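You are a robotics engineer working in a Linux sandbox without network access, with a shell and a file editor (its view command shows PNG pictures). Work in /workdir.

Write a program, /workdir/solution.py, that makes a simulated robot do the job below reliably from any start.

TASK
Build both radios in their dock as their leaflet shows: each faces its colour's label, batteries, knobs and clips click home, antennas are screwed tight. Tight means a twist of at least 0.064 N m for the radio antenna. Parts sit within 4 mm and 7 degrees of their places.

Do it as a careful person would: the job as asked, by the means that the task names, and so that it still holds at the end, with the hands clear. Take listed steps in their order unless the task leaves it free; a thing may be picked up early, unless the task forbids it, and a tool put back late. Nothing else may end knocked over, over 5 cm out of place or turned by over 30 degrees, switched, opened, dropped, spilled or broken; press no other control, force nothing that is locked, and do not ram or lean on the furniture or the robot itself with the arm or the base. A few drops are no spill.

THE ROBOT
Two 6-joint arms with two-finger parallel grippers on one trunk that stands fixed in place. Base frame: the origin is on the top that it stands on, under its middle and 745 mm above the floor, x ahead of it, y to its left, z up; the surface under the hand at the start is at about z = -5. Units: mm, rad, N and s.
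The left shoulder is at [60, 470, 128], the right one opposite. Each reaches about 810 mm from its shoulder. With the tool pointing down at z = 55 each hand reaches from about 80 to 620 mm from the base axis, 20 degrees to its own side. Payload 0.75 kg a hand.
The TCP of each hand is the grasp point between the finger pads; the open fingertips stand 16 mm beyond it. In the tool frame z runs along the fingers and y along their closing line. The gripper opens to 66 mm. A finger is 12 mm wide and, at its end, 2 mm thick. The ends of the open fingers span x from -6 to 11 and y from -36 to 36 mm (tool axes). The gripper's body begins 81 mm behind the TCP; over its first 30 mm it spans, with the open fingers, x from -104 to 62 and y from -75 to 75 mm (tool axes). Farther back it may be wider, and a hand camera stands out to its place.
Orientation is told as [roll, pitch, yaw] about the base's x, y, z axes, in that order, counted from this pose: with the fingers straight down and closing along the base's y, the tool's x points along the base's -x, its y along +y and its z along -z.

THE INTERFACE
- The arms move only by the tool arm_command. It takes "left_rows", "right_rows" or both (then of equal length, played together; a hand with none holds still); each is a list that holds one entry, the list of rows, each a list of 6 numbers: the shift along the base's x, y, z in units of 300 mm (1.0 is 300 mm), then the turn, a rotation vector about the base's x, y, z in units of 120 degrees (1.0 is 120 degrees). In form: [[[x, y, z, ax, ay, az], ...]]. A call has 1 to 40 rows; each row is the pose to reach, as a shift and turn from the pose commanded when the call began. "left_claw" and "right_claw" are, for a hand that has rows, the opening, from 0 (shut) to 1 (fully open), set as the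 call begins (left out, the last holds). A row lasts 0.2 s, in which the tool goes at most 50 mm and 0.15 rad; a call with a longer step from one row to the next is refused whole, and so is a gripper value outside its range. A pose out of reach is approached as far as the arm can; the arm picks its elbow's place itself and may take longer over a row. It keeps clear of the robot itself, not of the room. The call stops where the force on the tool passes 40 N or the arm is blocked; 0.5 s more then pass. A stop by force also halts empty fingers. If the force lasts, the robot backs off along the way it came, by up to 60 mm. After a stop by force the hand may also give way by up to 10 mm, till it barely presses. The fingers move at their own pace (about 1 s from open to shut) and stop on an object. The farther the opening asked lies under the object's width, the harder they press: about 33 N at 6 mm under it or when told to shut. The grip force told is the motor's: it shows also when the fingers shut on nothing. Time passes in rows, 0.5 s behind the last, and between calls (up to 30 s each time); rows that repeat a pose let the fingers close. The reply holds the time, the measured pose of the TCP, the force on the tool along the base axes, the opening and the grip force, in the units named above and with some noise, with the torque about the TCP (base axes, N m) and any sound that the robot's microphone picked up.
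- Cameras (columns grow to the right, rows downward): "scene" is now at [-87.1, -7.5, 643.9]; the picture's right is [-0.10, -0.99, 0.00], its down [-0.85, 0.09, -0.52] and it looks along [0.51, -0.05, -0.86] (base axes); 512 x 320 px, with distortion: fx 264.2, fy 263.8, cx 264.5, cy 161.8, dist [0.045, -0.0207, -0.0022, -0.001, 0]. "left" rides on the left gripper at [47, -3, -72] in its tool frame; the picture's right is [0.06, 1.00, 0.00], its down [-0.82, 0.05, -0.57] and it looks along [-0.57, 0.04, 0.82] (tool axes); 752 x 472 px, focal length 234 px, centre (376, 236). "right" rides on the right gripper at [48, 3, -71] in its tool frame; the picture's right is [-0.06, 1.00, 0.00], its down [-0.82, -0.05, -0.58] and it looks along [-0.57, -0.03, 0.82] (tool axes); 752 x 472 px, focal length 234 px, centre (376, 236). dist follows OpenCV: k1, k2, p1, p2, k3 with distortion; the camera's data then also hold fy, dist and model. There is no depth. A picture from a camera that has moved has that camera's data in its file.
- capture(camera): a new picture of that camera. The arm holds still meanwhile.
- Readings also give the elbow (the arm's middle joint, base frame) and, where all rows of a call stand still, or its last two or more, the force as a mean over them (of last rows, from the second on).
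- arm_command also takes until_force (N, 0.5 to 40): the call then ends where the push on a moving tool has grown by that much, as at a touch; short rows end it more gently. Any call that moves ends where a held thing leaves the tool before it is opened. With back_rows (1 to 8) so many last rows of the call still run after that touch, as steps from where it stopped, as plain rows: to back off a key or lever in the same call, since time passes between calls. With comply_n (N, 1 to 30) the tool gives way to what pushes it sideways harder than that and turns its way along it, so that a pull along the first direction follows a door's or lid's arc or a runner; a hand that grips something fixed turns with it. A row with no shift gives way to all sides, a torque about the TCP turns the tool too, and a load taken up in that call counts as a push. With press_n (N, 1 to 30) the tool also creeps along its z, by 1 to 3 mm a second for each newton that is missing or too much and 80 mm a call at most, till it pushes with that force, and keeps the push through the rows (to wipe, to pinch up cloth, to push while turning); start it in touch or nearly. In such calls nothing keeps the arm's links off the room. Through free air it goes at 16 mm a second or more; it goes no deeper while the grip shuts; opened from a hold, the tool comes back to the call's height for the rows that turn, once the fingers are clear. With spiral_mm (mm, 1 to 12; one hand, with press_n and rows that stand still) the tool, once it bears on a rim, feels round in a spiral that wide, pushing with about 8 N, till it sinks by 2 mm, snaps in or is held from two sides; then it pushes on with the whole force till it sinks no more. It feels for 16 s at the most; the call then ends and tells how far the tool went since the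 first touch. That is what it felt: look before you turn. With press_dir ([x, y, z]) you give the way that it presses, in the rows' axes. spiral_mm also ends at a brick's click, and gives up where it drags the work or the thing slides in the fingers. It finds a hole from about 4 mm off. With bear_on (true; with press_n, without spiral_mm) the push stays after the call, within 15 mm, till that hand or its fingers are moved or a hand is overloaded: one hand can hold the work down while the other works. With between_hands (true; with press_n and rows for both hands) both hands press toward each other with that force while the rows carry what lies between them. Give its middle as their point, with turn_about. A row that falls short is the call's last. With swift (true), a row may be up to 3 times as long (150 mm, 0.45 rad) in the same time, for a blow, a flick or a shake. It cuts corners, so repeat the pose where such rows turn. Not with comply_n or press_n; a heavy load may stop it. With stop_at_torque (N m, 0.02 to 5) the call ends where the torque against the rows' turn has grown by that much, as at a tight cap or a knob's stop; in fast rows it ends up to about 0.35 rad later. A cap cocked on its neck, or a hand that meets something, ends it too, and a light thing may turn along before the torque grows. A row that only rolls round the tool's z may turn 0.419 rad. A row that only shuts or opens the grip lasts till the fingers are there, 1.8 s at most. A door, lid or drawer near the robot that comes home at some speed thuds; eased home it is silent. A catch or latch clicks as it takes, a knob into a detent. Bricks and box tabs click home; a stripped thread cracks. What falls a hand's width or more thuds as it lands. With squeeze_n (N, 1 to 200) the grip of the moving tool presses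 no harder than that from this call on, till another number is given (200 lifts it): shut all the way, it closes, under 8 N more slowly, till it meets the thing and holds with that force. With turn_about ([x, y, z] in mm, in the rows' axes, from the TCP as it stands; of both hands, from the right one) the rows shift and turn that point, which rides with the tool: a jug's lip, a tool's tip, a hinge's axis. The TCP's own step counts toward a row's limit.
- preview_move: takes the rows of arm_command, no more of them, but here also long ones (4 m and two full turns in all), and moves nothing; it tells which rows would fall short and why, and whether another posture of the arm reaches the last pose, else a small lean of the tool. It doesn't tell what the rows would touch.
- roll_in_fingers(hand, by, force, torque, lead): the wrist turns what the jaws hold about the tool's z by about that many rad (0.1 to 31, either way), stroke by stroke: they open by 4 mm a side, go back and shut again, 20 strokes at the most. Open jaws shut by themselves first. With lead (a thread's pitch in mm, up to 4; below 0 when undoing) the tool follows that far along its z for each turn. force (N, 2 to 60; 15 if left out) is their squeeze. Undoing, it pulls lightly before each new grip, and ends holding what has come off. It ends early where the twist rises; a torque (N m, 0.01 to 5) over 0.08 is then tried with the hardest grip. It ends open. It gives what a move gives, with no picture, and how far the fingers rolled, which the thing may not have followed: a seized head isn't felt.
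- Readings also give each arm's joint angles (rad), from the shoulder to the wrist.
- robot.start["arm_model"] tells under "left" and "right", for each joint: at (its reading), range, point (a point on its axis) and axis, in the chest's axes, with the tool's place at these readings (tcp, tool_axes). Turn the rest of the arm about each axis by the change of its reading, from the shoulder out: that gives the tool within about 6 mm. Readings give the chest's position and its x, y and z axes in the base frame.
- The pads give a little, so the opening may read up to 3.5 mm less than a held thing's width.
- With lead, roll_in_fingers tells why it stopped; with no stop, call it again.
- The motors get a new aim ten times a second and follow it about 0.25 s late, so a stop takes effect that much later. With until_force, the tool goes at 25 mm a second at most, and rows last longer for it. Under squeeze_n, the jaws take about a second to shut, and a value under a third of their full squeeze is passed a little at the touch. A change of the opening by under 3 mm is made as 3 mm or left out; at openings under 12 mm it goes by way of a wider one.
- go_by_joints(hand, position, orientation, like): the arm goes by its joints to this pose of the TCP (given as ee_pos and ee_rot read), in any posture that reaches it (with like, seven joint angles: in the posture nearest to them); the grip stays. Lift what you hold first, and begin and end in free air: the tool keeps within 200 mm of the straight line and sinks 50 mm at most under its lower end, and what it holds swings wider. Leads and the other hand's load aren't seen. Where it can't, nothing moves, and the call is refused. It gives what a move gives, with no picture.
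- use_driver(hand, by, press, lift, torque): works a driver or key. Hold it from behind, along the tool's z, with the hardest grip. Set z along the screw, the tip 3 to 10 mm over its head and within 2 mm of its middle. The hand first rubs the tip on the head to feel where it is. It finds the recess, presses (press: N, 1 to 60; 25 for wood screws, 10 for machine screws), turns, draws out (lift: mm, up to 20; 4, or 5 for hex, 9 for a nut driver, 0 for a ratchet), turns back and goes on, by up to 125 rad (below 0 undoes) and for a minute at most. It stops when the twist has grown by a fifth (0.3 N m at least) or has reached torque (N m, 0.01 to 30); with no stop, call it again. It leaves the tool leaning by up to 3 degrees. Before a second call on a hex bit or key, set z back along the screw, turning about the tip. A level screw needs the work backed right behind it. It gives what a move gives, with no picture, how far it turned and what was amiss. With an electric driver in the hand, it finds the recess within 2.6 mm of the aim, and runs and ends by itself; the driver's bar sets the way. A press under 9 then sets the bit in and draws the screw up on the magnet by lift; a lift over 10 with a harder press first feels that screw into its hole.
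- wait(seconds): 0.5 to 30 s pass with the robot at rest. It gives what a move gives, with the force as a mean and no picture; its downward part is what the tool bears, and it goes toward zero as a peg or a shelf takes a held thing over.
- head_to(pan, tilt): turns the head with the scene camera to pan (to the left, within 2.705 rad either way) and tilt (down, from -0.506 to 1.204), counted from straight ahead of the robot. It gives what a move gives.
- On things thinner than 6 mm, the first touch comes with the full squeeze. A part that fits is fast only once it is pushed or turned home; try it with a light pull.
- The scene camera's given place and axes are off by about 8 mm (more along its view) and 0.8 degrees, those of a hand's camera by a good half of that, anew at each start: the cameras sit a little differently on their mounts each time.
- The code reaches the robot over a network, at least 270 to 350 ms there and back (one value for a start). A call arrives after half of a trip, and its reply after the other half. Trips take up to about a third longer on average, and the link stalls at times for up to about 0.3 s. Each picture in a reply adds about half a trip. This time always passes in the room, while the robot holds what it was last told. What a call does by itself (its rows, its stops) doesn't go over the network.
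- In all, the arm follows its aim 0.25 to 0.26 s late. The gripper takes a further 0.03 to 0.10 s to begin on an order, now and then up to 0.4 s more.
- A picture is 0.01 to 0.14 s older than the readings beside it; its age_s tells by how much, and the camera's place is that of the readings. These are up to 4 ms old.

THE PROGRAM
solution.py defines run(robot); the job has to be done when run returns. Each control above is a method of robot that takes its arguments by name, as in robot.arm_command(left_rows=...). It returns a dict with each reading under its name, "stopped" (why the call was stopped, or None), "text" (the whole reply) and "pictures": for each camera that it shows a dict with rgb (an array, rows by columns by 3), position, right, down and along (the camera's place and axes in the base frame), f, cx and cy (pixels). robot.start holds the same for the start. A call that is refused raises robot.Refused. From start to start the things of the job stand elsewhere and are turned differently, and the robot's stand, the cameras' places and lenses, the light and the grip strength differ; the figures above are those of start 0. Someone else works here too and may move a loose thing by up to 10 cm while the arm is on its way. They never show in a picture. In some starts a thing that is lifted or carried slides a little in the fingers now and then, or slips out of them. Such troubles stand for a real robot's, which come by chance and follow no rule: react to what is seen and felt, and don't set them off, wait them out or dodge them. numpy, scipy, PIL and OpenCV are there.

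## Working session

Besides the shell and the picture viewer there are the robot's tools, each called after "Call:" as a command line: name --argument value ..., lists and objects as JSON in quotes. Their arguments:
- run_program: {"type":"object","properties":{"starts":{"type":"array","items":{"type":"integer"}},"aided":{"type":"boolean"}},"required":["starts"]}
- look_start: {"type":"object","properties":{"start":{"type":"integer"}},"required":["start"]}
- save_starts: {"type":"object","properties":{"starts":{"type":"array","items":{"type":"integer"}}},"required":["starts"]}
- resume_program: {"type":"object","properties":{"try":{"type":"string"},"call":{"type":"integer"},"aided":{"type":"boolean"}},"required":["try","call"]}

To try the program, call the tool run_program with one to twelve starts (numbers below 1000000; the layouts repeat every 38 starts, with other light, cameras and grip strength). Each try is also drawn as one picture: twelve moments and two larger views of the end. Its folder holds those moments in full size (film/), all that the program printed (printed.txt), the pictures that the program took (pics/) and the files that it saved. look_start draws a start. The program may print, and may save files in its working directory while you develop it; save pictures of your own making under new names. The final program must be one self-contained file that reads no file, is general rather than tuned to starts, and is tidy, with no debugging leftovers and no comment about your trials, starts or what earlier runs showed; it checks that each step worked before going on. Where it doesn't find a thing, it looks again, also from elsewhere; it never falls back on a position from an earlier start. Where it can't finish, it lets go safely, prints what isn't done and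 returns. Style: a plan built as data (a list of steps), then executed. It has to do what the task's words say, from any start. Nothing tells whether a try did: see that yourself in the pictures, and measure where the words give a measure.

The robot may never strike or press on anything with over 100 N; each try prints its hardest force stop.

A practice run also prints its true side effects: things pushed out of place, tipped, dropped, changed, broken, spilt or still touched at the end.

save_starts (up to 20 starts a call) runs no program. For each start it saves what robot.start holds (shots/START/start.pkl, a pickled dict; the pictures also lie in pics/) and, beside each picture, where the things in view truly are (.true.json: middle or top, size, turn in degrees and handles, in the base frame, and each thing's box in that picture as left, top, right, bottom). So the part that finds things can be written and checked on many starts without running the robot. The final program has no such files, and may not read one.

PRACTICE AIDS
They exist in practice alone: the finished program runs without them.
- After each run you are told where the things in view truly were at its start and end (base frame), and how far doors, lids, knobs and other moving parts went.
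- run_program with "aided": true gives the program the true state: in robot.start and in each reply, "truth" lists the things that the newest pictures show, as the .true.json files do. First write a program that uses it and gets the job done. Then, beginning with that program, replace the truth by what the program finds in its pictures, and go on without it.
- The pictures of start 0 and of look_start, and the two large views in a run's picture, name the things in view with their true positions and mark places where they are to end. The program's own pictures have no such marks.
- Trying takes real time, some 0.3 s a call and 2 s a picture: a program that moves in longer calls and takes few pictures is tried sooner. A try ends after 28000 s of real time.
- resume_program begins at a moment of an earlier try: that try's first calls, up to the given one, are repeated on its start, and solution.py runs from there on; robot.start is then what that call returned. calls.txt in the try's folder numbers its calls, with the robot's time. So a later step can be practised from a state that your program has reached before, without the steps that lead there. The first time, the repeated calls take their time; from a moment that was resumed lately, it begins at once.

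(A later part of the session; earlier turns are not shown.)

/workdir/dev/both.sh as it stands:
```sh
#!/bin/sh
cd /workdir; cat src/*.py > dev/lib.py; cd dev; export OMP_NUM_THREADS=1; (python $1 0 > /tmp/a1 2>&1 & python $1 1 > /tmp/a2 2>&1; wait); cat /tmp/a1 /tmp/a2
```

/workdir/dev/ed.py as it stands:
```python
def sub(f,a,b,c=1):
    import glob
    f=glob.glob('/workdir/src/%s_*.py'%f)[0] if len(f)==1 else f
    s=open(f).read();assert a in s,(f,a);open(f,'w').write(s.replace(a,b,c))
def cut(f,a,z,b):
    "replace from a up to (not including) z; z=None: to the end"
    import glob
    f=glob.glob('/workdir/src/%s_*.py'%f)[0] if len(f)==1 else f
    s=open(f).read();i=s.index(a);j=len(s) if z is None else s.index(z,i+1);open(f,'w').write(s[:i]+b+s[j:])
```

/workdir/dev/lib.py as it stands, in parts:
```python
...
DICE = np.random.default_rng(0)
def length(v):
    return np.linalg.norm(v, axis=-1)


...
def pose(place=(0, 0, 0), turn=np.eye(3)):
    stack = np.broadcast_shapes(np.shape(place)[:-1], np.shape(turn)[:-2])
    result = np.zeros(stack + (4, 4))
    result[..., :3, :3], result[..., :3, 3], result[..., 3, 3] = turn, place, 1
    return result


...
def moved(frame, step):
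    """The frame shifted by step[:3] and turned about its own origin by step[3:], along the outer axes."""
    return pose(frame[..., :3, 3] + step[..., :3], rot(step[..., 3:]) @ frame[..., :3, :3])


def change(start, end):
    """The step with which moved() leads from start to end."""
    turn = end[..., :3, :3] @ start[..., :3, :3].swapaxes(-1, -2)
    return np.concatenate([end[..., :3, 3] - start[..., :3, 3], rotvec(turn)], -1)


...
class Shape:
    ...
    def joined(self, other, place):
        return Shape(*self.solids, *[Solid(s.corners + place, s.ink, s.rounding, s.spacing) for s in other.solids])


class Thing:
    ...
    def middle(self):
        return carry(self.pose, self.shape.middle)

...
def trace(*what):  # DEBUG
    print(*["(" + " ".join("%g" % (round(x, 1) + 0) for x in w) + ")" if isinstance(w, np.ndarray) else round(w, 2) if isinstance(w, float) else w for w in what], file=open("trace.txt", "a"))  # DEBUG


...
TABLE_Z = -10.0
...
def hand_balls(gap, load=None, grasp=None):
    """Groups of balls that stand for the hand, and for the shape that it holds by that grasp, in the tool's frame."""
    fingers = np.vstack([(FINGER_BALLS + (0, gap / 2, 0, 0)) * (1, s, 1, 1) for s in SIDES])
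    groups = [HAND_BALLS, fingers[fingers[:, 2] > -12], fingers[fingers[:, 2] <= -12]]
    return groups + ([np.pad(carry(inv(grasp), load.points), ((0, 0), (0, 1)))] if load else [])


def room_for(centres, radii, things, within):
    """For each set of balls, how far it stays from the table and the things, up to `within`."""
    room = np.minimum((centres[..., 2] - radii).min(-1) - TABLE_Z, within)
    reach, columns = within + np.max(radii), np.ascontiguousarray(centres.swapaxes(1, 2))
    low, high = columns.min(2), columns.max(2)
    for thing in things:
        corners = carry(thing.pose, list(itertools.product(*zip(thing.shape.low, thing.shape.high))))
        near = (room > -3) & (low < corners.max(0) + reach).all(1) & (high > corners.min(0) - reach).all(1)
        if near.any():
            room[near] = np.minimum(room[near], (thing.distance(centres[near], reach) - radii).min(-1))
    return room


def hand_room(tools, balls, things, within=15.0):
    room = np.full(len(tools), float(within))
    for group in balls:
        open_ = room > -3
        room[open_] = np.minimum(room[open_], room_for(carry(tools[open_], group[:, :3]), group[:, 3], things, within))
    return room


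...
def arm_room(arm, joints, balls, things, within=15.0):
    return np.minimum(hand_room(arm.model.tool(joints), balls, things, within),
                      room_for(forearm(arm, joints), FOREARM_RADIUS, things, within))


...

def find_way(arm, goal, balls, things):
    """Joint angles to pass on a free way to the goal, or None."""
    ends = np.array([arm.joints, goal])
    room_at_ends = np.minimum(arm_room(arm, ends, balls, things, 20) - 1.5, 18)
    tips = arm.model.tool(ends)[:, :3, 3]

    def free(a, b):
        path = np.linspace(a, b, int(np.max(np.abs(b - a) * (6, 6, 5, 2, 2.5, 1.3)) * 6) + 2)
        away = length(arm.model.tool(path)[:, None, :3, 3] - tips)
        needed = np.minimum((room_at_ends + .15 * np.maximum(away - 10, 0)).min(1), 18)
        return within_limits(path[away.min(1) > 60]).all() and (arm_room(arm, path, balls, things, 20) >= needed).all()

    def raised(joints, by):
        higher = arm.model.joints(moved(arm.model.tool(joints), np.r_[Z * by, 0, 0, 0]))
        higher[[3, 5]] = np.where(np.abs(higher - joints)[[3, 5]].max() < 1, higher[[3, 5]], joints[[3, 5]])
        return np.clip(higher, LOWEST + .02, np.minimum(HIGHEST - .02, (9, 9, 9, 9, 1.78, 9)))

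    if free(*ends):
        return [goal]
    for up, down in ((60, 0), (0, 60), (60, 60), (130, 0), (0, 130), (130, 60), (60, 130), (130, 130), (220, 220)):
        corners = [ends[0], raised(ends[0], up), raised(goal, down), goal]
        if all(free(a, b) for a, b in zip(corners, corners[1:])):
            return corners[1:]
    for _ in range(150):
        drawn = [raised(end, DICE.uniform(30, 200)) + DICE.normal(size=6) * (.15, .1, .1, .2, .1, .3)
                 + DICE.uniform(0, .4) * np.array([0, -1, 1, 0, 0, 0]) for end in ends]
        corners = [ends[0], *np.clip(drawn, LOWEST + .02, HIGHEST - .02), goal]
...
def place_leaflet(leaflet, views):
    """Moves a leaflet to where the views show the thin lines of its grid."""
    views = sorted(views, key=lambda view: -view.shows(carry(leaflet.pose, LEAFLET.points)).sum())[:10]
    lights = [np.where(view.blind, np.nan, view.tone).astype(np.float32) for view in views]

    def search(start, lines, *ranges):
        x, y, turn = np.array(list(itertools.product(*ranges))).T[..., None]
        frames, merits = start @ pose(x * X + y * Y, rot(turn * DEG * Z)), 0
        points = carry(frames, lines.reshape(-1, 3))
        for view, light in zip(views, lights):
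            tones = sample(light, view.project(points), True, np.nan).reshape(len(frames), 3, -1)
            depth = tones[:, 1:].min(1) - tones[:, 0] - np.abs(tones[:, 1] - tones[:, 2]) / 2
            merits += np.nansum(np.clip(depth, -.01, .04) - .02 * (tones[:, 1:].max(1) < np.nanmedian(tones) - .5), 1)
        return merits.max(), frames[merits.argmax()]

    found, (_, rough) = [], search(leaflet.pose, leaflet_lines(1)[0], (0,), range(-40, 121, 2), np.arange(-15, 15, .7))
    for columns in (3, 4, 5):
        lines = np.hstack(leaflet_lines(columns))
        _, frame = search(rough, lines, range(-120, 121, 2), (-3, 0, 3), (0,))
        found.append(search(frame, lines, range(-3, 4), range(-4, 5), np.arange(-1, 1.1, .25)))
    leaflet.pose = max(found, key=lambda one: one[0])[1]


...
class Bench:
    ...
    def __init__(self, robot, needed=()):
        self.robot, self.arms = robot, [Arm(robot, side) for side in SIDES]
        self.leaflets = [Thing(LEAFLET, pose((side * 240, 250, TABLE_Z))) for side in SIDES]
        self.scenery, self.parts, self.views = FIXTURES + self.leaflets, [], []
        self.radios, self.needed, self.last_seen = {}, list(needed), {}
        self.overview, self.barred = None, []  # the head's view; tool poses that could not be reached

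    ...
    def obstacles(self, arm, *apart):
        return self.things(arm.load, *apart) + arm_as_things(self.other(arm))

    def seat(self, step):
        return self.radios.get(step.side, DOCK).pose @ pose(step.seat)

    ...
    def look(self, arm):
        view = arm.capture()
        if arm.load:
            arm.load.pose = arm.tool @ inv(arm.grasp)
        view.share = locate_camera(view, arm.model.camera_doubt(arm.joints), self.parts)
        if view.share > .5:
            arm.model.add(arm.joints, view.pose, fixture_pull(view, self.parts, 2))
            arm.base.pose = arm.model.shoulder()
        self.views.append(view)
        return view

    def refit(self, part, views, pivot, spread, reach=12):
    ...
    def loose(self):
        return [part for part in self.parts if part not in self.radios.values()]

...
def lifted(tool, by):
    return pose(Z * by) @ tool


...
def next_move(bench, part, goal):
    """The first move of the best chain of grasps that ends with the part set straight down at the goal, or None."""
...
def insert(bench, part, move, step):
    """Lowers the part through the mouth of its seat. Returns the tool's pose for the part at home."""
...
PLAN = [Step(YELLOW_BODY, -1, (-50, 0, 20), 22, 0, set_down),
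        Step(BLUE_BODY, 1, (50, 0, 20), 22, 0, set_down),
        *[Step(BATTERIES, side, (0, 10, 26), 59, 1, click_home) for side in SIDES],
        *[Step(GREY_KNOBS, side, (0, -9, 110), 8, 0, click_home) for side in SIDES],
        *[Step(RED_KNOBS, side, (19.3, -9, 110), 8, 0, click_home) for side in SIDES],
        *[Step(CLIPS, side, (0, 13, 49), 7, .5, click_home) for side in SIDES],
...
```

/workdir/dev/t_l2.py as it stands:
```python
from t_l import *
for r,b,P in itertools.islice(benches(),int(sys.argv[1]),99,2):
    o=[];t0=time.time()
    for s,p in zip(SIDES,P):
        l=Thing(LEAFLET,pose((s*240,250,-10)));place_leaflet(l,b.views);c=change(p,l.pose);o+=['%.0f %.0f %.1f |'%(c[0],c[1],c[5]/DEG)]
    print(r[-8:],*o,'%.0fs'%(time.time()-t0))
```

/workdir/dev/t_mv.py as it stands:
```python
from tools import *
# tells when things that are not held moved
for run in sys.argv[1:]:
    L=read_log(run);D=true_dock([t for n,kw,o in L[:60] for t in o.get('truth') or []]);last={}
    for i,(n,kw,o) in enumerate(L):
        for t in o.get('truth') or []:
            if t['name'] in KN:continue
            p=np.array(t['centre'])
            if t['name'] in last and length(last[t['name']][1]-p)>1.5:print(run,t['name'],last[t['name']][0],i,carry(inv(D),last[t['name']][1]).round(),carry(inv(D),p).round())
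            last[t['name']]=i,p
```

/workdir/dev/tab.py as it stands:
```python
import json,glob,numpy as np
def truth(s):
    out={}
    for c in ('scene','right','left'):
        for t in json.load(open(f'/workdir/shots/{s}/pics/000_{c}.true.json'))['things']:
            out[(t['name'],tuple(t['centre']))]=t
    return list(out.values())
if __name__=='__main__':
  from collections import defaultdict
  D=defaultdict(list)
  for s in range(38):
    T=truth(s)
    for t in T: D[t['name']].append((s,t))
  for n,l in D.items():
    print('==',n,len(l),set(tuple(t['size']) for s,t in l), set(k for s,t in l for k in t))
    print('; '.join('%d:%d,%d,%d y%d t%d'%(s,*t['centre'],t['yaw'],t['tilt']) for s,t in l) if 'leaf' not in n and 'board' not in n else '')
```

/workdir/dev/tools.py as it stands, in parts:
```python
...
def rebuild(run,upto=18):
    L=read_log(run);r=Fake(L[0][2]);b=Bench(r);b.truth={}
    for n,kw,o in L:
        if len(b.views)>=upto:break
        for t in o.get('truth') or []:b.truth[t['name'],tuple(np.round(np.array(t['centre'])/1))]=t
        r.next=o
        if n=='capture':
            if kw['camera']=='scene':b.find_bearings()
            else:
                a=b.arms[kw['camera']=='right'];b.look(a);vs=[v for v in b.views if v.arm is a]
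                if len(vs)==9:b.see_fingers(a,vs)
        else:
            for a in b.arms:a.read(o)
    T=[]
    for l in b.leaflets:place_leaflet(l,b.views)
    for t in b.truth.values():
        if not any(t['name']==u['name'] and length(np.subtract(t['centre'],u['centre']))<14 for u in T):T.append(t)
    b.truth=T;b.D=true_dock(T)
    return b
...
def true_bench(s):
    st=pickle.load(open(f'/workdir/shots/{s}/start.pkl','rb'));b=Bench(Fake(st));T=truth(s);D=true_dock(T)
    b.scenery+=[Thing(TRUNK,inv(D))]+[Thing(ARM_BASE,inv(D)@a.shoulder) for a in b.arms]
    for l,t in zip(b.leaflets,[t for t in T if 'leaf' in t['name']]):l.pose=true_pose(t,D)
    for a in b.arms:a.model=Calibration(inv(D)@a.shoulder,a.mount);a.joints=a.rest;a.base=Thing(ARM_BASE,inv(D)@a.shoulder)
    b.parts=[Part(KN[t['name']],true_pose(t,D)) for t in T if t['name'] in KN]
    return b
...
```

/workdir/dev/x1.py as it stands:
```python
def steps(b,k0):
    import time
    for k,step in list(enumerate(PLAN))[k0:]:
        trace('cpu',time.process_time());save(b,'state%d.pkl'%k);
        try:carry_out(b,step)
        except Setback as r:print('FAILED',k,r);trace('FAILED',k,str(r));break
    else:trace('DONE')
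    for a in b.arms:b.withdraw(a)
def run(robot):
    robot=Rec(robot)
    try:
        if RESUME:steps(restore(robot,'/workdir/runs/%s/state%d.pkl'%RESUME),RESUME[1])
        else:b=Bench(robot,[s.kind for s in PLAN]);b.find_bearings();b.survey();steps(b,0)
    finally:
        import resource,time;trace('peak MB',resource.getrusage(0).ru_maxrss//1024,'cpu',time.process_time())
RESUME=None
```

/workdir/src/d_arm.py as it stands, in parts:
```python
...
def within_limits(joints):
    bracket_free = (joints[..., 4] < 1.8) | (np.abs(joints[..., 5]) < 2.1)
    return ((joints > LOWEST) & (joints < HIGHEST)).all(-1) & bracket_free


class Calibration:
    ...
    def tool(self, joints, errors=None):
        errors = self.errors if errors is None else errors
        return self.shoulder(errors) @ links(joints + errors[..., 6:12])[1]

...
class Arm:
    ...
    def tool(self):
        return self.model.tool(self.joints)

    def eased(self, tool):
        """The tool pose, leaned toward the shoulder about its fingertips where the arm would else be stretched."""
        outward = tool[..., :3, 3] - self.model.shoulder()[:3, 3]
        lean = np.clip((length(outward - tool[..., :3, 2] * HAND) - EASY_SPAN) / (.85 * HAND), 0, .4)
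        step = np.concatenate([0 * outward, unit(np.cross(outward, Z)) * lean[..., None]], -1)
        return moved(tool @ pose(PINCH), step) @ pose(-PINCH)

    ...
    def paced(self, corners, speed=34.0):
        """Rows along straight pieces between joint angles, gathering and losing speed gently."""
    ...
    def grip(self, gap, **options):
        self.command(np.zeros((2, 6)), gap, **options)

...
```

```bash
cd /workdir && cat > /tmp/e.py <<'E'
import sys;sys.path.insert(0,'dev')
from ed import *
sub('f',' - .02 * (tones[:, 1:].max(1) < np.nanmedian(tones) - .5), 1)',', 1)')
sub('dev/t_l2.py','place_leaflet(l,b.views)',"place_leaflet(l,[b.scene]+b.views)")
sub('dev/t_l2.py',',99,2)',',13,2)')
sub('e','def find_way','''def low_ways(arm, goal, count=500):
    """Ways to the goal for a load that should not have far to fall; the lowest and shortest come first."""
    shares, by_joints = np.linspace(0, 1, 21), arm.model.tool(np.linspace(arm.joints, goal, 21))
    start, end = by_joints[[0, -1]]
    a, b, ways = start[:3, 3], end[:3, 3], []
    for k in range(count):
        bends = a + np.sort(DICE.uniform(-.3, 1.3, (2, 1)), 0).clip(0, 1) * (b - a)
        bends += DICE.uniform((-140, -140, 0), (140, 140, 170), (2, 3)) * DICE.uniform(0, 1, 3) * min(k / 100, 1)
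        corners = np.array([a, *bends, b])
        marks = np.r_[0, np.cumsum(length(np.diff(corners, axis=0)) + 1)]
        places = np.stack([np.interp(shares * marks[-1], marks, column) for column in corners.T], 1)
        turns = (by_joints if k % 2 else moved(start, shares[:, None] * change(start, end)))[:, :3, :3]
        ways.append(((marks[-1] + 300) * places[:, 2].mean(), pose(places, turns)))
    joints = arm.model.joints(arm.eased(np.array([way for _, way in sorted(ways, key=lambda way: way[0])])))
    joints[:, 0], joints[:, -1] = arm.joints, goal
    return joints[within_limits(joints[:, 2:-2]).all(1) & (np.abs(np.diff(joints, axis=1)).max((1, 2)) < .45), 1:]


def find_way''')
sub('e','''    if free(*ends):
''','''    if arm.load:
        ways = low_ways(arm, goal)
        for station in (9, 4, 14, 1, 17, 7, 12):
            ways = ways[clear(ways[:, station])] if len(ways) else ways
        for way in ways[:20]:
            if all(free(a, b) for a, b in zip([ends[0], *way], way)):
                return way
    if free(*ends):
''')
cut('e','    def free(a, b)','    def raised','''    def clear(joints):
        away = length(arm.model.tool(joints)[:, None, :3, 3] - tips)
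        needed = np.minimum((room_at_ends + .15 * np.maximum(away - 10, 0)).min(1), 18)
        return (within_limits(joints) | (away.min(1) < 60)) & (arm_room(arm, joints, balls, things, 20) >= needed)

    def free(a, b):
        return clear(np.linspace(a, b, int(np.max(np.abs(b - a) * (6, 6, 5, 2, 2.5, 1.3)) * 6) + 2)).all()

''')
sub('e','(room > -3) &','(room > -25) &');sub('e','open_ = room > -3','open_ = room > -25')
E
python /tmp/e.py; sh dev/both.sh t_l2.py | awk '{printf "%s; ", $0}'; cat > dev/t_w.py <<'E'
from tools import *
for s in range(int(sys.argv[1]),8,2):
    b=true_bench(s);o=[];tt=0
    for st in PLAN:
        p=max([q for q in b.loose() if q.kind is st.kind],key=lambda q:q.middle[0]*st.side)
        while 1:
            m=next_move(b,p,b.seat(st));a=m.arm;a.grasp=m.grip.pose;a.gap=m.grip.width
            a.joints=a.model.joints(a.eased(lifted(m.start@a.grasp,45)));g=a.model.joints(a.eased(lifted(m.end@a.grasp,st.mouth+25 if m.last else 35)));H=[]
            for a.load in (None,p):
                t0=time.time();w=find_way(a,g,hand_balls(a.gap,p.shape,a.grasp),b.obstacles(a,p));tt+=time.time()-t0
                H+=[(a.model.tool(a.paced(w))[:,2,3].max(),len(a.paced(w))) if w is not None else (-1,0)]
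            o+=['%d/%d>%d/%d'%(*H[0],*H[1])+'*'*int(m.last)]
            a.load=None;a.joints=a.rest;p.pose=m.end
            if m.last:break
        if st.side in b.radios:b.parts.remove(p);h=b.radios[st.side];h.shape=h.shape.joined(p.shape,st.seat)
        else:b.radios[st.side]=p
    print(s,*o,'%.0fs'%tt)
E
sh dev/both.sh t_w.py | head -4
```

```text
2_start0 80 -1 -0.2 | 0 -3 -0.9 | 2s; 1_start4 -0 -1 -0.3 | 0 1 0.6 | 2s; 4_start7 -1 1 -0.0 | 0 -0 0.4 | 2s; _start14 -1 1 -0.0 | 0 1 1.0 | 2s; _start17 -1 0 -0.6 | 1 -0 0.7 | 2s; _start26 -2 1 -1.0 | 0 -0 -0.3 | 2s; _start37 -1 1 -0.1 | 0 -1 -0.2 | 2s; 2_start5 -0 -2 -0.6 | -1 1 0.2 | 2s; 4_start3 0 0 -1.2 | 0 -1 0.2 | 2s; _start13 -1 2 0.2 | 0 -1 0.9 | 2s; _start15 -0 -1 -0.9 | -132 -4 -0.7 | 2s; _start20 0 1 -0.0 | 1 -1 -0.2 | 2s; _start34 -0 1 -0.8 | -0 -0 0.6 | 2s; 0 189/24>135/21 193/15>158/13* 198/33>165/27 159/11>159/11* 211/25>114/16 210/17>210/17* 274/51>132/42 162/22>107/15 237/35>211/31* 64/14>64/14 187/29>67/26 234/11>184/8* 107/26>51/22 299/54>213/45* 237/16>190/13* 182/42>182/40* 127/15>80/12 104/20>104/20 175/10>177/10* 224/18>101/13 213/32>175/29* 211/36>211/36* 140/12>92/10 289/50>217/45* 5s
2 159/12>158/12* 219/19>159/17* 116/21>80/17 255/30>211/26* 65/19>65/19 121/30>107/26 269/12>211/8* 185/26>87/21 237/12>184/8* 305/43>117/29 240/21>184/17* 190/17>183/16* 182/10>182/10* 194/22>111/17 245/33>184/29* 198/23>113/20 317/35>175/29* 212/38>212/38* 269/16>219/12* 5s
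4 214/14>159/14* 160/28>159/28* 161/22>107/15 255/30>211/26* 118/21>109/19 273/14>211/10* 65/31>65/31 187/29>62/25 237/12>184/8* 225/29>56/20 239/21>188/17* 243/15>189/11* 117/12>63/11 232/11>183/7* 103/30>103/30 243/32>175/29* 105/16>102/15 247/32>187/29* 211/11>211/12* 276/38>218/36* 5s
6 162/10>159/10* 117/26>62/22 194/28>160/26* 188/15>75/11 164/37>107/34 273/31>212/29* 256/31>193/21 217/26>97/23 246/18>232/13* 117/23>91/20 183/10>185/10* 193/31>125/28 118/34>122/30 235/11>184/8* 241/30>203/26* 241/46>183/42* 164/20>110/15 246/32>179/29* 156/18>105/15 177/10>175/10* 211/49>211/49* 228/51>238/47* 5s
```

```bash
cd /workdir && cat > /tmp/e.py <<'E'
import sys;sys.path.insert(0,'dev')
from ed import *
sub('f','range(-120, 121, 2), (-3, 0, 3)','range(-80, 81, 2), (-3, 0, 3)')
sub('g','side * 240, 250, TABLE_Z','side * 270, 250, TABLE_Z')
sub('dev/t_l2.py','s*240','s*270')
E
python /tmp/e.py; sh dev/both.sh t_l2.py | awk '{printf "%s; ", $0}'; rm runs/029*/state[1-9]*.pkl; sh dev/mk.sh dev/x_aid.py dev/x1.py; cat > dev/rep.sh <<'E'
#!/bin/sh
cd /workdir; for r in runs/$1_*; do echo "--- $r $(grep -c '^==' $r/trace.txt) moves $(grep twists $r/trace.txt | cut -c9- | tr -d '\n')"; grep -E '^!!|drag1|FAILED|DONE|\[[0-9]+ ' $r/trace.txt | grep -v -E 'heard: snap$|torque grew|^!!.*stopped in' | cut -c1-110; done; python dev/t_mv.py $(cd runs; ls -d $1_*)
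E
```

```text
2_start0 -0 -1 -0.7 | 0 -3 -0.9 | 2s; 1_start4 -0 -1 -0.3 | 1 1 0.3 | 2s; 4_start7 -1 1 -0.3 | 0 -0 0.4 | 2s; _start14 -1 0 -0.0 | 0 1 0.7 | 2s; _start17 -1 -1 -0.7 | 1 0 0.7 | 2s; _start26 -2 1 -0.8 | 0 -0 -0.3 | 2s; _start37 -1 1 -0.1 | 0 -0 0.0 | 1s; 2_start5 -1 -4 -0.2 | -1 0 -0.0 | 2s; 4_start3 0 1 -1.0 | 0 -1 0.2 | 2s; _start13 -1 1 0.2 | 0 -0 0.9 | 2s; _start15 0 -1 -0.8 | 1 0 -0.2 | 2s; _start20 0 1 -0.0 | 1 0 -0.4 | 2s; _start34 -0 -0 -0.6 | -0 -0 0.9 | 2s; 
```

Call:
run_program --starts '[13,16,20,26,29,34,36,15]' --aided true

```text
start 13: the program ran to its end; ended at 1627 s after 702 calls; force stops 0; side effects: none; picture: runs/030_start13/film.png
truly, at the start (base frame, mm): yellow radio body middle [301.0, 148.0, 66.0], turned 74.0 degrees; blue radio body middle [234.0, -210.0, 66.0], turned -71.0 degrees; battery pack middle [190.0, 138.0, 15.0], turned 169.0 degrees; grey channel knob middle [314.0, 19.0, 15.0], turned -65.0 degrees; red volume knob middle [289.0, 264.0, 16.0], turned 148.0 degrees; belt clip middle [303.0, 322.0, 7.0], turned -17.0 degrees; radio antenna middle [226.0, 342.0, 50.0], turned -77.0 degrees; battery pack middle [337.0, -28.0, 15.0], turned -8.0 degrees; grey channel knob middle [412.0, -95.0, 8.0], turned 14.0 degrees; red volume knob middle [178.0, -338.0, 5.0], turned 115.0 degrees; belt clip middle [313.0, -274.0, 11.0], turned -38.0 degrees; radio antenna middle [383.0, -330.0, 50.0], turned -77.0 degrees; twin radio dock middle [236.0, -10.0, 28.0], turned -77.0 degrees; white parts board middle [246.0, -7.0, 33.0], turned -77.0 degrees; sauce pump leaflet middle [490.0, 281.0, 130.0], turned -77.0 degrees; radio leaflet middle [581.0, -191.0, 130.0], turned -78.0 degrees
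truly, at the end (base frame, mm): yellow radio body middle [225.0, 39.0, 86.0], turned -79.0 degrees; blue radio body middle [247.0, -59.0, 86.0], turned -79.0 degrees; battery pack middle [236.0, 41.0, 92.0], turned -79.0 degrees; grey channel knob middle [239.0, -62.0, 149.0], turned 165.0 degrees; red volume knob middle [220.0, 18.0, 146.0], turned -154.0 degrees; belt clip middle [237.0, 42.0, 111.0], turned -79.0 degrees; radio antenna middle [212.0, 56.0, 180.0], turned 43.0 degrees; battery pack middle [259.0, -57.0, 93.0], turned -79.0 degrees; grey channel knob middle [216.0, 36.0, 149.0], turned 44.0 degrees; red volume knob middle [242.0, -80.0, 146.0], turned 129.0 degrees; belt clip middle [260.0, -56.0, 111.0], turned -79.0 degrees; radio antenna middle [235.0, -42.0, 180.0], turned 116.0 degrees; sauce pump leaflet middle [490.0, 281.0, 130.0], turned -77.0 degrees

start 16: the program ran to its end; ended at 1408 s after 494 calls; force stops 0; side effects: none; picture: runs/030_start16/film.png
truly, at the start (base frame, mm): yellow radio body middle [402.0, 100.0, 60.0], turned -80.0 degrees; blue radio body middle [166.0, 74.0, 60.0], turned -158.0 degrees; battery pack middle [354.0, 74.0, 9.0], turned 4.0 degrees; grey channel knob middle [272.0, 233.0, 8.0], turned -122.0 degrees; red volume knob middle [209.0, 235.0, 10.0], turned -80.0 degrees; belt clip middle [351.0, 317.0, 5.0], turned 10.0 degrees; radio antenna middle [317.0, 379.0, 44.0], turned -86.0 degrees; battery pack middle [388.0, -86.0, 9.0], turned 50.0 degrees; grey channel knob middle [205.0, -179.0, 8.0], turned -119.0 degrees; red volume knob middle [249.0, -291.0, 10.0], turned 28.0 degrees; belt clip middle [257.0, -344.0, -1.0], turned -10.0 degrees; radio antenna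 middle [370.0, -309.0, 44.0], turned -86.0 degrees; twin radio dock middle [274.0, 30.0, 22.0], turned -86.0 degrees; sauce pump leaflet middle [569.0, 279.0, 124.0], turned -86.0 degrees; white parts board middle [284.0, 31.0, 27.0], turned -86.0 degrees; radio leaflet middle [568.0, -194.0, 124.0], turned -88.0 degrees
truly, at the end (base frame, mm): yellow radio body middle [269.0, 80.0, 80.0], turned -86.0 degrees; blue radio body middle [277.0, -20.0, 80.0], turned -85.0 degrees; battery pack middle [365.0, 88.0, 9.0], turned 5.0 degrees; grey channel knob middle [272.0, 233.0, 8.0], turned -122.0 degrees; red volume knob middle [209.0, 235.0, 10.0], turned -80.0 degrees; belt clip middle [351.0, 316.0, 5.0], turned 10.0 degrees; radio antenna middle [318.0, 379.0, 44.0], turned -86.0 degrees; battery pack middle [389.0, -86.0, 9.0], turned 50.0 degrees; grey channel knob middle [206.0, -179.0, 8.0], turned -119.0 degrees; red volume knob middle [249.0, -291.0, 10.0], turned 28.0 degrees; belt clip middle [257.0, -344.0, -1.0], turned -10.0 degrees; radio antenna middle [370.0, -309.0, 44.0], turned -86.0 degrees; sauce pump leaflet middle [569.0, 279.0, 124.0], turned -86.0 degrees
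FAILED 2 the battery could not be turned the right way

start 20: the program ran to its end; ended at 1616 s after 710 calls; force stops 0; side effects: none; picture: runs/030_start20/film.png
truly, at the start (base frame, mm): yellow radio body middle [473.0, -136.0, 61.0], turned 19.0 degrees; blue radio body middle [373.0, 32.0, 67.0], turned 15.0 degrees; battery pack middle [239.0, 155.0, 16.0], turned 129.0 degrees; grey channel knob middle [215.0, -183.0, 16.0], turned 60.0 degrees; red volume knob middle [291.0, 201.0, 17.0], turned -147.0 degrees; belt clip middle [132.0, 250.0, 9.0], turned 108.0 degrees; radio antenna middle [284.0, 322.0, 51.0], turned -81.0 degrees; battery pack middle [369.0, -90.0, 16.0], turned -172.0 degrees; grey channel knob middle [281.0, -409.0, 16.0], turned 25.0 degrees; red volume knob middle [178.0, -3.0, 17.0], turned 109.0 degrees; belt clip middle [351.0, -324.0, 12.0], turned -164.0 degrees; radio antenna middle [395.0, -359.0, 51.0], turned -81.0 degrees; twin radio dock middle [270.0, -30.0, 29.0], turned -81.0 degrees; white parts board middle [280.0, -28.0, 34.0], turned -81.0 degrees; sauce pump leaflet middle [543.0, 243.0, 131.0], turned -81.0 degrees; radio leaflet middle [590.0, -199.0, 131.0], turned -82.0 degrees
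truly, at the end (base frame, mm): yellow radio body middle [262.0, 19.0, 87.0], turned -82.0 degrees; blue radio body middle [278.0, -80.0, 87.0], turned -81.0 degrees; battery pack middle [289.0, -78.0, 93.0], turned 99.0 degrees; grey channel knob middle [253.0, 17.0, 149.0], turned -102.0 degrees; red volume knob middle [256.0, -1.0, 147.0], turned 78.0 degrees; belt clip middle [275.0, 21.0, 112.0], turned -82.0 degrees; radio antenna middle [250.0, 37.0, 181.0], turned 39.0 degrees; battery pack middle [272.0, 21.0, 93.0], turned -82.0 degrees; grey channel knob middle [269.0, -82.0, 149.0], turned -97.0 degrees; red volume knob middle [272.0, -101.0, 147.0], turned 168.0 degrees; belt clip middle [291.0, -78.0, 112.0], turned -81.0 degrees; radio antenna middle [266.0, -63.0, 181.0], turned 69.0 degrees; sauce pump leaflet middle [543.0, 243.0, 131.0], turned -81.0 degrees

start 26: the program ran to its end; ended at 1478 s after 625 calls; force stops 7, the hardest at 44 N; side effects: none; picture: runs/030_start26/film.png
truly, at the start (base frame, mm): yellow radio body middle [10.0, 101.0, 13.0], turned -92.0 degrees; blue radio body middle [211.0, -260.0, 62.0], turned 128.0 degrees; battery pack middle [114.0, 2.0, 11.0], turned -157.0 degrees; grey channel knob middle [281.0, 400.0, 0.0], turned -20.0 degrees; red volume knob middle [199.0, 259.0, 12.0], turned -156.0 degrees; belt clip middle [163.0, 336.0, 7.0], turned 161.0 degrees; radio antenna middle [208.0, 344.0, 46.0], turned -77.0 degrees; battery pack middle [358.0, -92.0, 11.0], turned -176.0 degrees; grey channel knob middle [298.0, -397.0, 0.0], turned -93.0 degrees; red volume knob middle [136.0, -205.0, 0.0], turned 102.0 degrees; belt clip middle [131.0, -105.0, 3.0], turned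 70.0 degrees; radio antenna middle [358.0, -330.0, 46.0], turned -77.0 degrees; sauce pump leaflet middle [472.0, 279.0, 126.0], turned -77.0 degrees; radio leaflet middle [556.0, -183.0, 126.0], turned -77.0 degrees
truly, at the end (base frame, mm): yellow radio body middle [205.0, 41.0, 82.0], turned -78.0 degrees; blue radio body middle [225.0, -59.0, 82.0], turned -78.0 degrees; battery pack middle [215.0, 43.0, 88.0], turned -77.0 degrees; grey channel knob middle [196.0, 38.0, 144.0], turned -148.0 degrees; red volume knob middle [200.0, 20.0, 142.0], turned -65.0 degrees; belt clip middle [173.0, 324.0, 7.0], turned 159.0 degrees; radio antenna middle [208.0, 343.0, 46.0], turned -77.0 degrees; battery pack middle [236.0, -56.0, 88.0], turned -78.0 degrees; grey channel knob middle [216.0, -62.0, 144.0], turned 24.0 degrees; red volume knob middle [220.0, -80.0, 142.0], turned 45.0 degrees; belt clip middle [66.0, -104.0, -3.0], turned 147.0 degrees; radio antenna middle [358.0, -330.0, 46.0], turned -77.0 degrees; sauce pump leaflet middle [472.0, 279.0, 126.0], turned -77.0 degrees
FAILED 8 no free way for the left arm

start 29: the program ran to its end; ended at 1071 s after 497 calls; force stops 0; side effects: none; picture: runs/030_start29/film.png
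truly, at the start (base frame, mm): yellow radio body middle [280.0, 262.0, 62.0], turned 50.0 degrees; blue radio body middle [206.0, -150.0, 62.0], turned 167.0 degrees; battery pack middle [366.0, 222.0, 11.0], turned -24.0 degrees; grey channel knob middle [156.0, 137.0, 10.0], turned -152.0 degrees; red volume knob middle [117.0, 141.0, 1.0], turned -144.0 degrees; belt clip middle [165.0, 202.0, 6.0], turned -118.0 degrees; radio antenna middle [348.0, 332.0, 45.0], turned -101.0 degrees; battery pack middle [108.0, -47.0, 11.0], turned -5.0 degrees; grey channel knob middle [174.0, -286.0, 10.0], turned -36.0 degrees; red volume knob middle [255.0, -177.0, 11.0], turned -108.0 degrees; belt clip middle [147.0, -341.0, 6.0], turned 84.0 degrees; radio antenna middle [214.0, -344.0, 45.0], turned -101.0 degrees; radio leaflet middle [423.0, -312.0, 125.0], turned -103.0 degrees; sauce pump leaflet middle [564.0, 167.0, 125.0], turned -101.0 degrees
truly, at the end (base frame, mm): yellow radio body middle [221.0, 57.0, 82.0], turned -101.0 degrees; blue radio body middle [202.0, -42.0, 82.0], turned -101.0 degrees; battery pack middle [231.0, 55.0, 88.0], turned -101.0 degrees; grey channel knob middle [212.0, 58.0, 144.0], turned -87.0 degrees; red volume knob middle [209.0, 40.0, 141.0], turned -53.0 degrees; belt clip middle [234.0, 55.0, 106.0], turned -100.0 degrees; radio antenna middle [348.0, 332.0, 45.0], turned -101.0 degrees; battery pack middle [212.0, -44.0, 88.0], turned -101.0 degrees; grey channel knob middle [193.0, -41.0, 144.0], turned -28.0 degrees; red volume knob middle [189.0, -59.0, 141.0], turned 42.0 degrees; belt clip middle [147.0, -341.0, 6.0], turned 84.0 degrees; radio antenna middle [213.0, -344.0, 45.0], turned -101.0 degrees; radio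 leaflet middle [423.0, -312.0, 125.0], turned -103.0 degrees
FAILED 9 the fingers did not get to the clip

start 34: the program ran to its end; ended at 1766 s after 781 calls; force stops 0; side effects: none; picture: runs/030_start34/film.png
truly, at the start (base frame, mm): yellow radio body middle [188.0, 260.0, 63.0], turned 14.0 degrees; blue radio body middle [72.0, -201.0, 63.0], turned 85.0 degrees; battery pack middle [391.0, 105.0, 11.0], turned 143.0 degrees; grey channel knob middle [357.0, 207.0, 11.0], turned -103.0 degrees; red volume knob middle [455.0, 270.0, 1.0], turned -104.0 degrees; belt clip middle [350.0, 389.0, 3.0], turned -49.0 degrees; radio antenna middle [383.0, 340.0, 46.0], turned -104.0 degrees; battery pack middle [127.0, 33.0, 12.0], turned 110.0 degrees; grey channel knob middle [103.0, -73.0, 11.0], turned 142.0 degrees; red volume knob middle [249.0, -398.0, 1.0], turned 165.0 degrees; belt clip middle [199.0, -195.0, 7.0], turned -165.0 degrees; radio antenna middle [216.0, -330.0, 46.0], turned -104.0 degrees; twin radio dock middle [231.0, 22.0, 25.0], turned -104.0 degrees; radio leaflet middle [428.0, -254.0, 127.0], turned -107.0 degrees; white parts board middle [241.0, 19.0, 30.0], turned -104.0 degrees; sauce pump leaflet middle [590.0, 164.0, 127.0], turned -104.0 degrees
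truly, at the end (base frame, mm): yellow radio body middle [243.0, 70.0, 83.0], turned -106.0 degrees; blue radio body middle [219.0, -27.0, 83.0], turned -106.0 degrees; battery pack middle [229.0, -30.0, 89.0], turned 73.0 degrees; grey channel knob middle [234.0, 72.0, 145.0], turned -167.0 degrees; red volume knob middle [229.0, 54.0, 143.0], turned 115.0 degrees; belt clip middle [256.0, 66.0, 107.0], turned -105.0 degrees; radio antenna middle [240.0, 91.0, 177.0], turned -122.0 degrees; battery pack middle [253.0, 67.0, 89.0], turned -106.0 degrees; grey channel knob middle [210.0, -25.0, 145.0], turned -87.0 degrees; red volume knob middle [205.0, -43.0, 143.0], turned -2.0 degrees; belt clip middle [232.0, -31.0, 107.0], turned -106.0 degrees; radio antenna middle [216.0, -6.0, 177.0], turned -62.0 degrees; radio leaflet middle [428.0, -254.0, 127.0], turned -107.0 degrees

start 36: the program ran to its end; ended at 827 s after 283 calls; force stops 1, the hardest at 43 N; side effects: none; picture: runs/030_start36/film.png
truly, at the start (base frame, mm): yellow radio body middle [213.0, 212.0, 65.0], turned -37.0 degrees; blue radio body middle [109.0, -172.0, 65.0], turned -125.0 degrees; battery pack middle [252.0, 292.0, 14.0], turned -147.0 degrees; grey channel knob middle [174.0, 123.0, 14.0], turned 26.0 degrees; red volume knob middle [352.0, 72.0, 15.0], turned 132.0 degrees; belt clip middle [289.0, 194.0, 10.0], turned -8.0 degrees; radio antenna middle [373.0, 337.0, 49.0], turned -100.0 degrees; battery pack middle [273.0, -210.0, 14.0], turned -119.0 degrees; grey channel knob middle [95.0, -321.0, 14.0], turned 12.0 degrees; red volume knob middle [346.0, -58.0, 15.0], turned -102.0 degrees; belt clip middle [148.0, -357.0, 10.0],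 turned -106.0 degrees; radio antenna middle [247.0, -341.0, 49.0], turned -100.0 degrees; twin radio dock middle [241.0, 11.0, 27.0], turned -100.0 degrees; white parts board middle [251.0, 9.0, 32.0], turned -100.0 degrees; radio leaflet middle [484.0, -300.0, 129.0], turned -101.0 degrees; sauce pump leaflet middle [590.0, 175.0, 129.0], turned -100.0 degrees
truly, at the end (base frame, mm): yellow radio body middle [251.0, 59.0, 85.0], turned -101.0 degrees; blue radio body middle [236.0, -22.0, 92.0], turned -101.0 degrees; battery pack middle [252.0, 292.0, 14.0], turned -147.0 degrees; grey channel knob middle [175.0, 121.0, 13.0], turned -63.0 degrees; red volume knob middle [352.0, 72.0, 15.0], turned 132.0 degrees; belt clip middle [289.0, 194.0, 10.0], turned -8.0 degrees; radio antenna middle [373.0, 337.0, 49.0], turned -100.0 degrees; battery pack middle [273.0, -210.0, 14.0], turned -119.0 degrees; grey channel knob middle [95.0, -323.0, 13.0], turned -78.0 degrees; red volume knob middle [346.0, -58.0, 15.0], turned -102.0 degrees; belt clip middle [148.0, -357.0, 10.0], turned -106.0 degrees; radio antenna middle [247.0, -341.0, 49.0], turned -100.0 degrees; radio leaflet middle [484.0, -300.0, 129.0], turned -101.0 degrees
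FAILED 1 no blue body was found

start 15: the program ran to its end; ended at 1753 s after 771 calls; force stops 0; side effects: none; picture: runs/030_start15/film.png
truly, at the start (base frame, mm): yellow radio body middle [63.0, 181.0, 16.0], turned -30.0 degrees; blue radio body middle [529.0, -308.0, 36.0], turned 103.0 degrees; battery pack middle [369.0, 120.0, 14.0], turned 97.0 degrees; grey channel knob middle [112.0, 172.0, 3.0], turned -174.0 degrees; red volume knob middle [306.0, 214.0, 14.0], turned 14.0 degrees; belt clip middle [363.0, 162.0, 3.0], turned 98.0 degrees; radio antenna middle [277.0, 346.0, 48.0], turned -78.0 degrees; battery pack middle [160.0, -28.0, 12.0], turned 92.0 degrees; grey channel knob middle [200.0, -130.0, 13.0], turned -128.0 degrees; red volume knob middle [381.0, 82.0, 14.0], turned -122.0 degrees; belt clip middle [403.0, -141.0, 9.0], turned -126.0 degrees; radio antenna middle [418.0, -330.0, 48.0], turned -78.0 degrees; radio leaflet middle [647.0, -242.0, 129.0], turned -76.0 degrees; sauce pump leaflet middle [540.0, 278.0, 129.0], turned -78.0 degrees
truly, at the end (base frame, mm): yellow radio body middle [269.0, 42.0, 85.0], turned -80.0 degrees; blue radio body middle [289.0, -56.0, 85.0], turned -79.0 degrees; battery pack middle [279.0, 44.0, 91.0], turned -80.0 degrees; grey channel knob middle [260.0, 39.0, 147.0], turned -137.0 degrees; red volume knob middle [263.0, 21.0, 145.0], turned -4.0 degrees; belt clip middle [282.0, 44.0, 109.0], turned -80.0 degrees; radio antenna middle [257.0, 59.0, 179.0], turned 10.0 degrees; battery pack middle [299.0, -54.0, 91.0], turned -79.0 degrees; grey channel knob middle [280.0, -58.0, 147.0], turned 25.0 degrees; red volume knob middle [284.0, -77.0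, 145.0], turned 147.0 degrees; belt clip middle [302.0, -53.0, 109.0], turned -80.0 degrees; radio antenna middle [276.0, -39.0, 179.0], turned 131.0 degrees; sauce pump leaflet middle [540.0, 278.0, 129.0], turned -78.0 degrees
```

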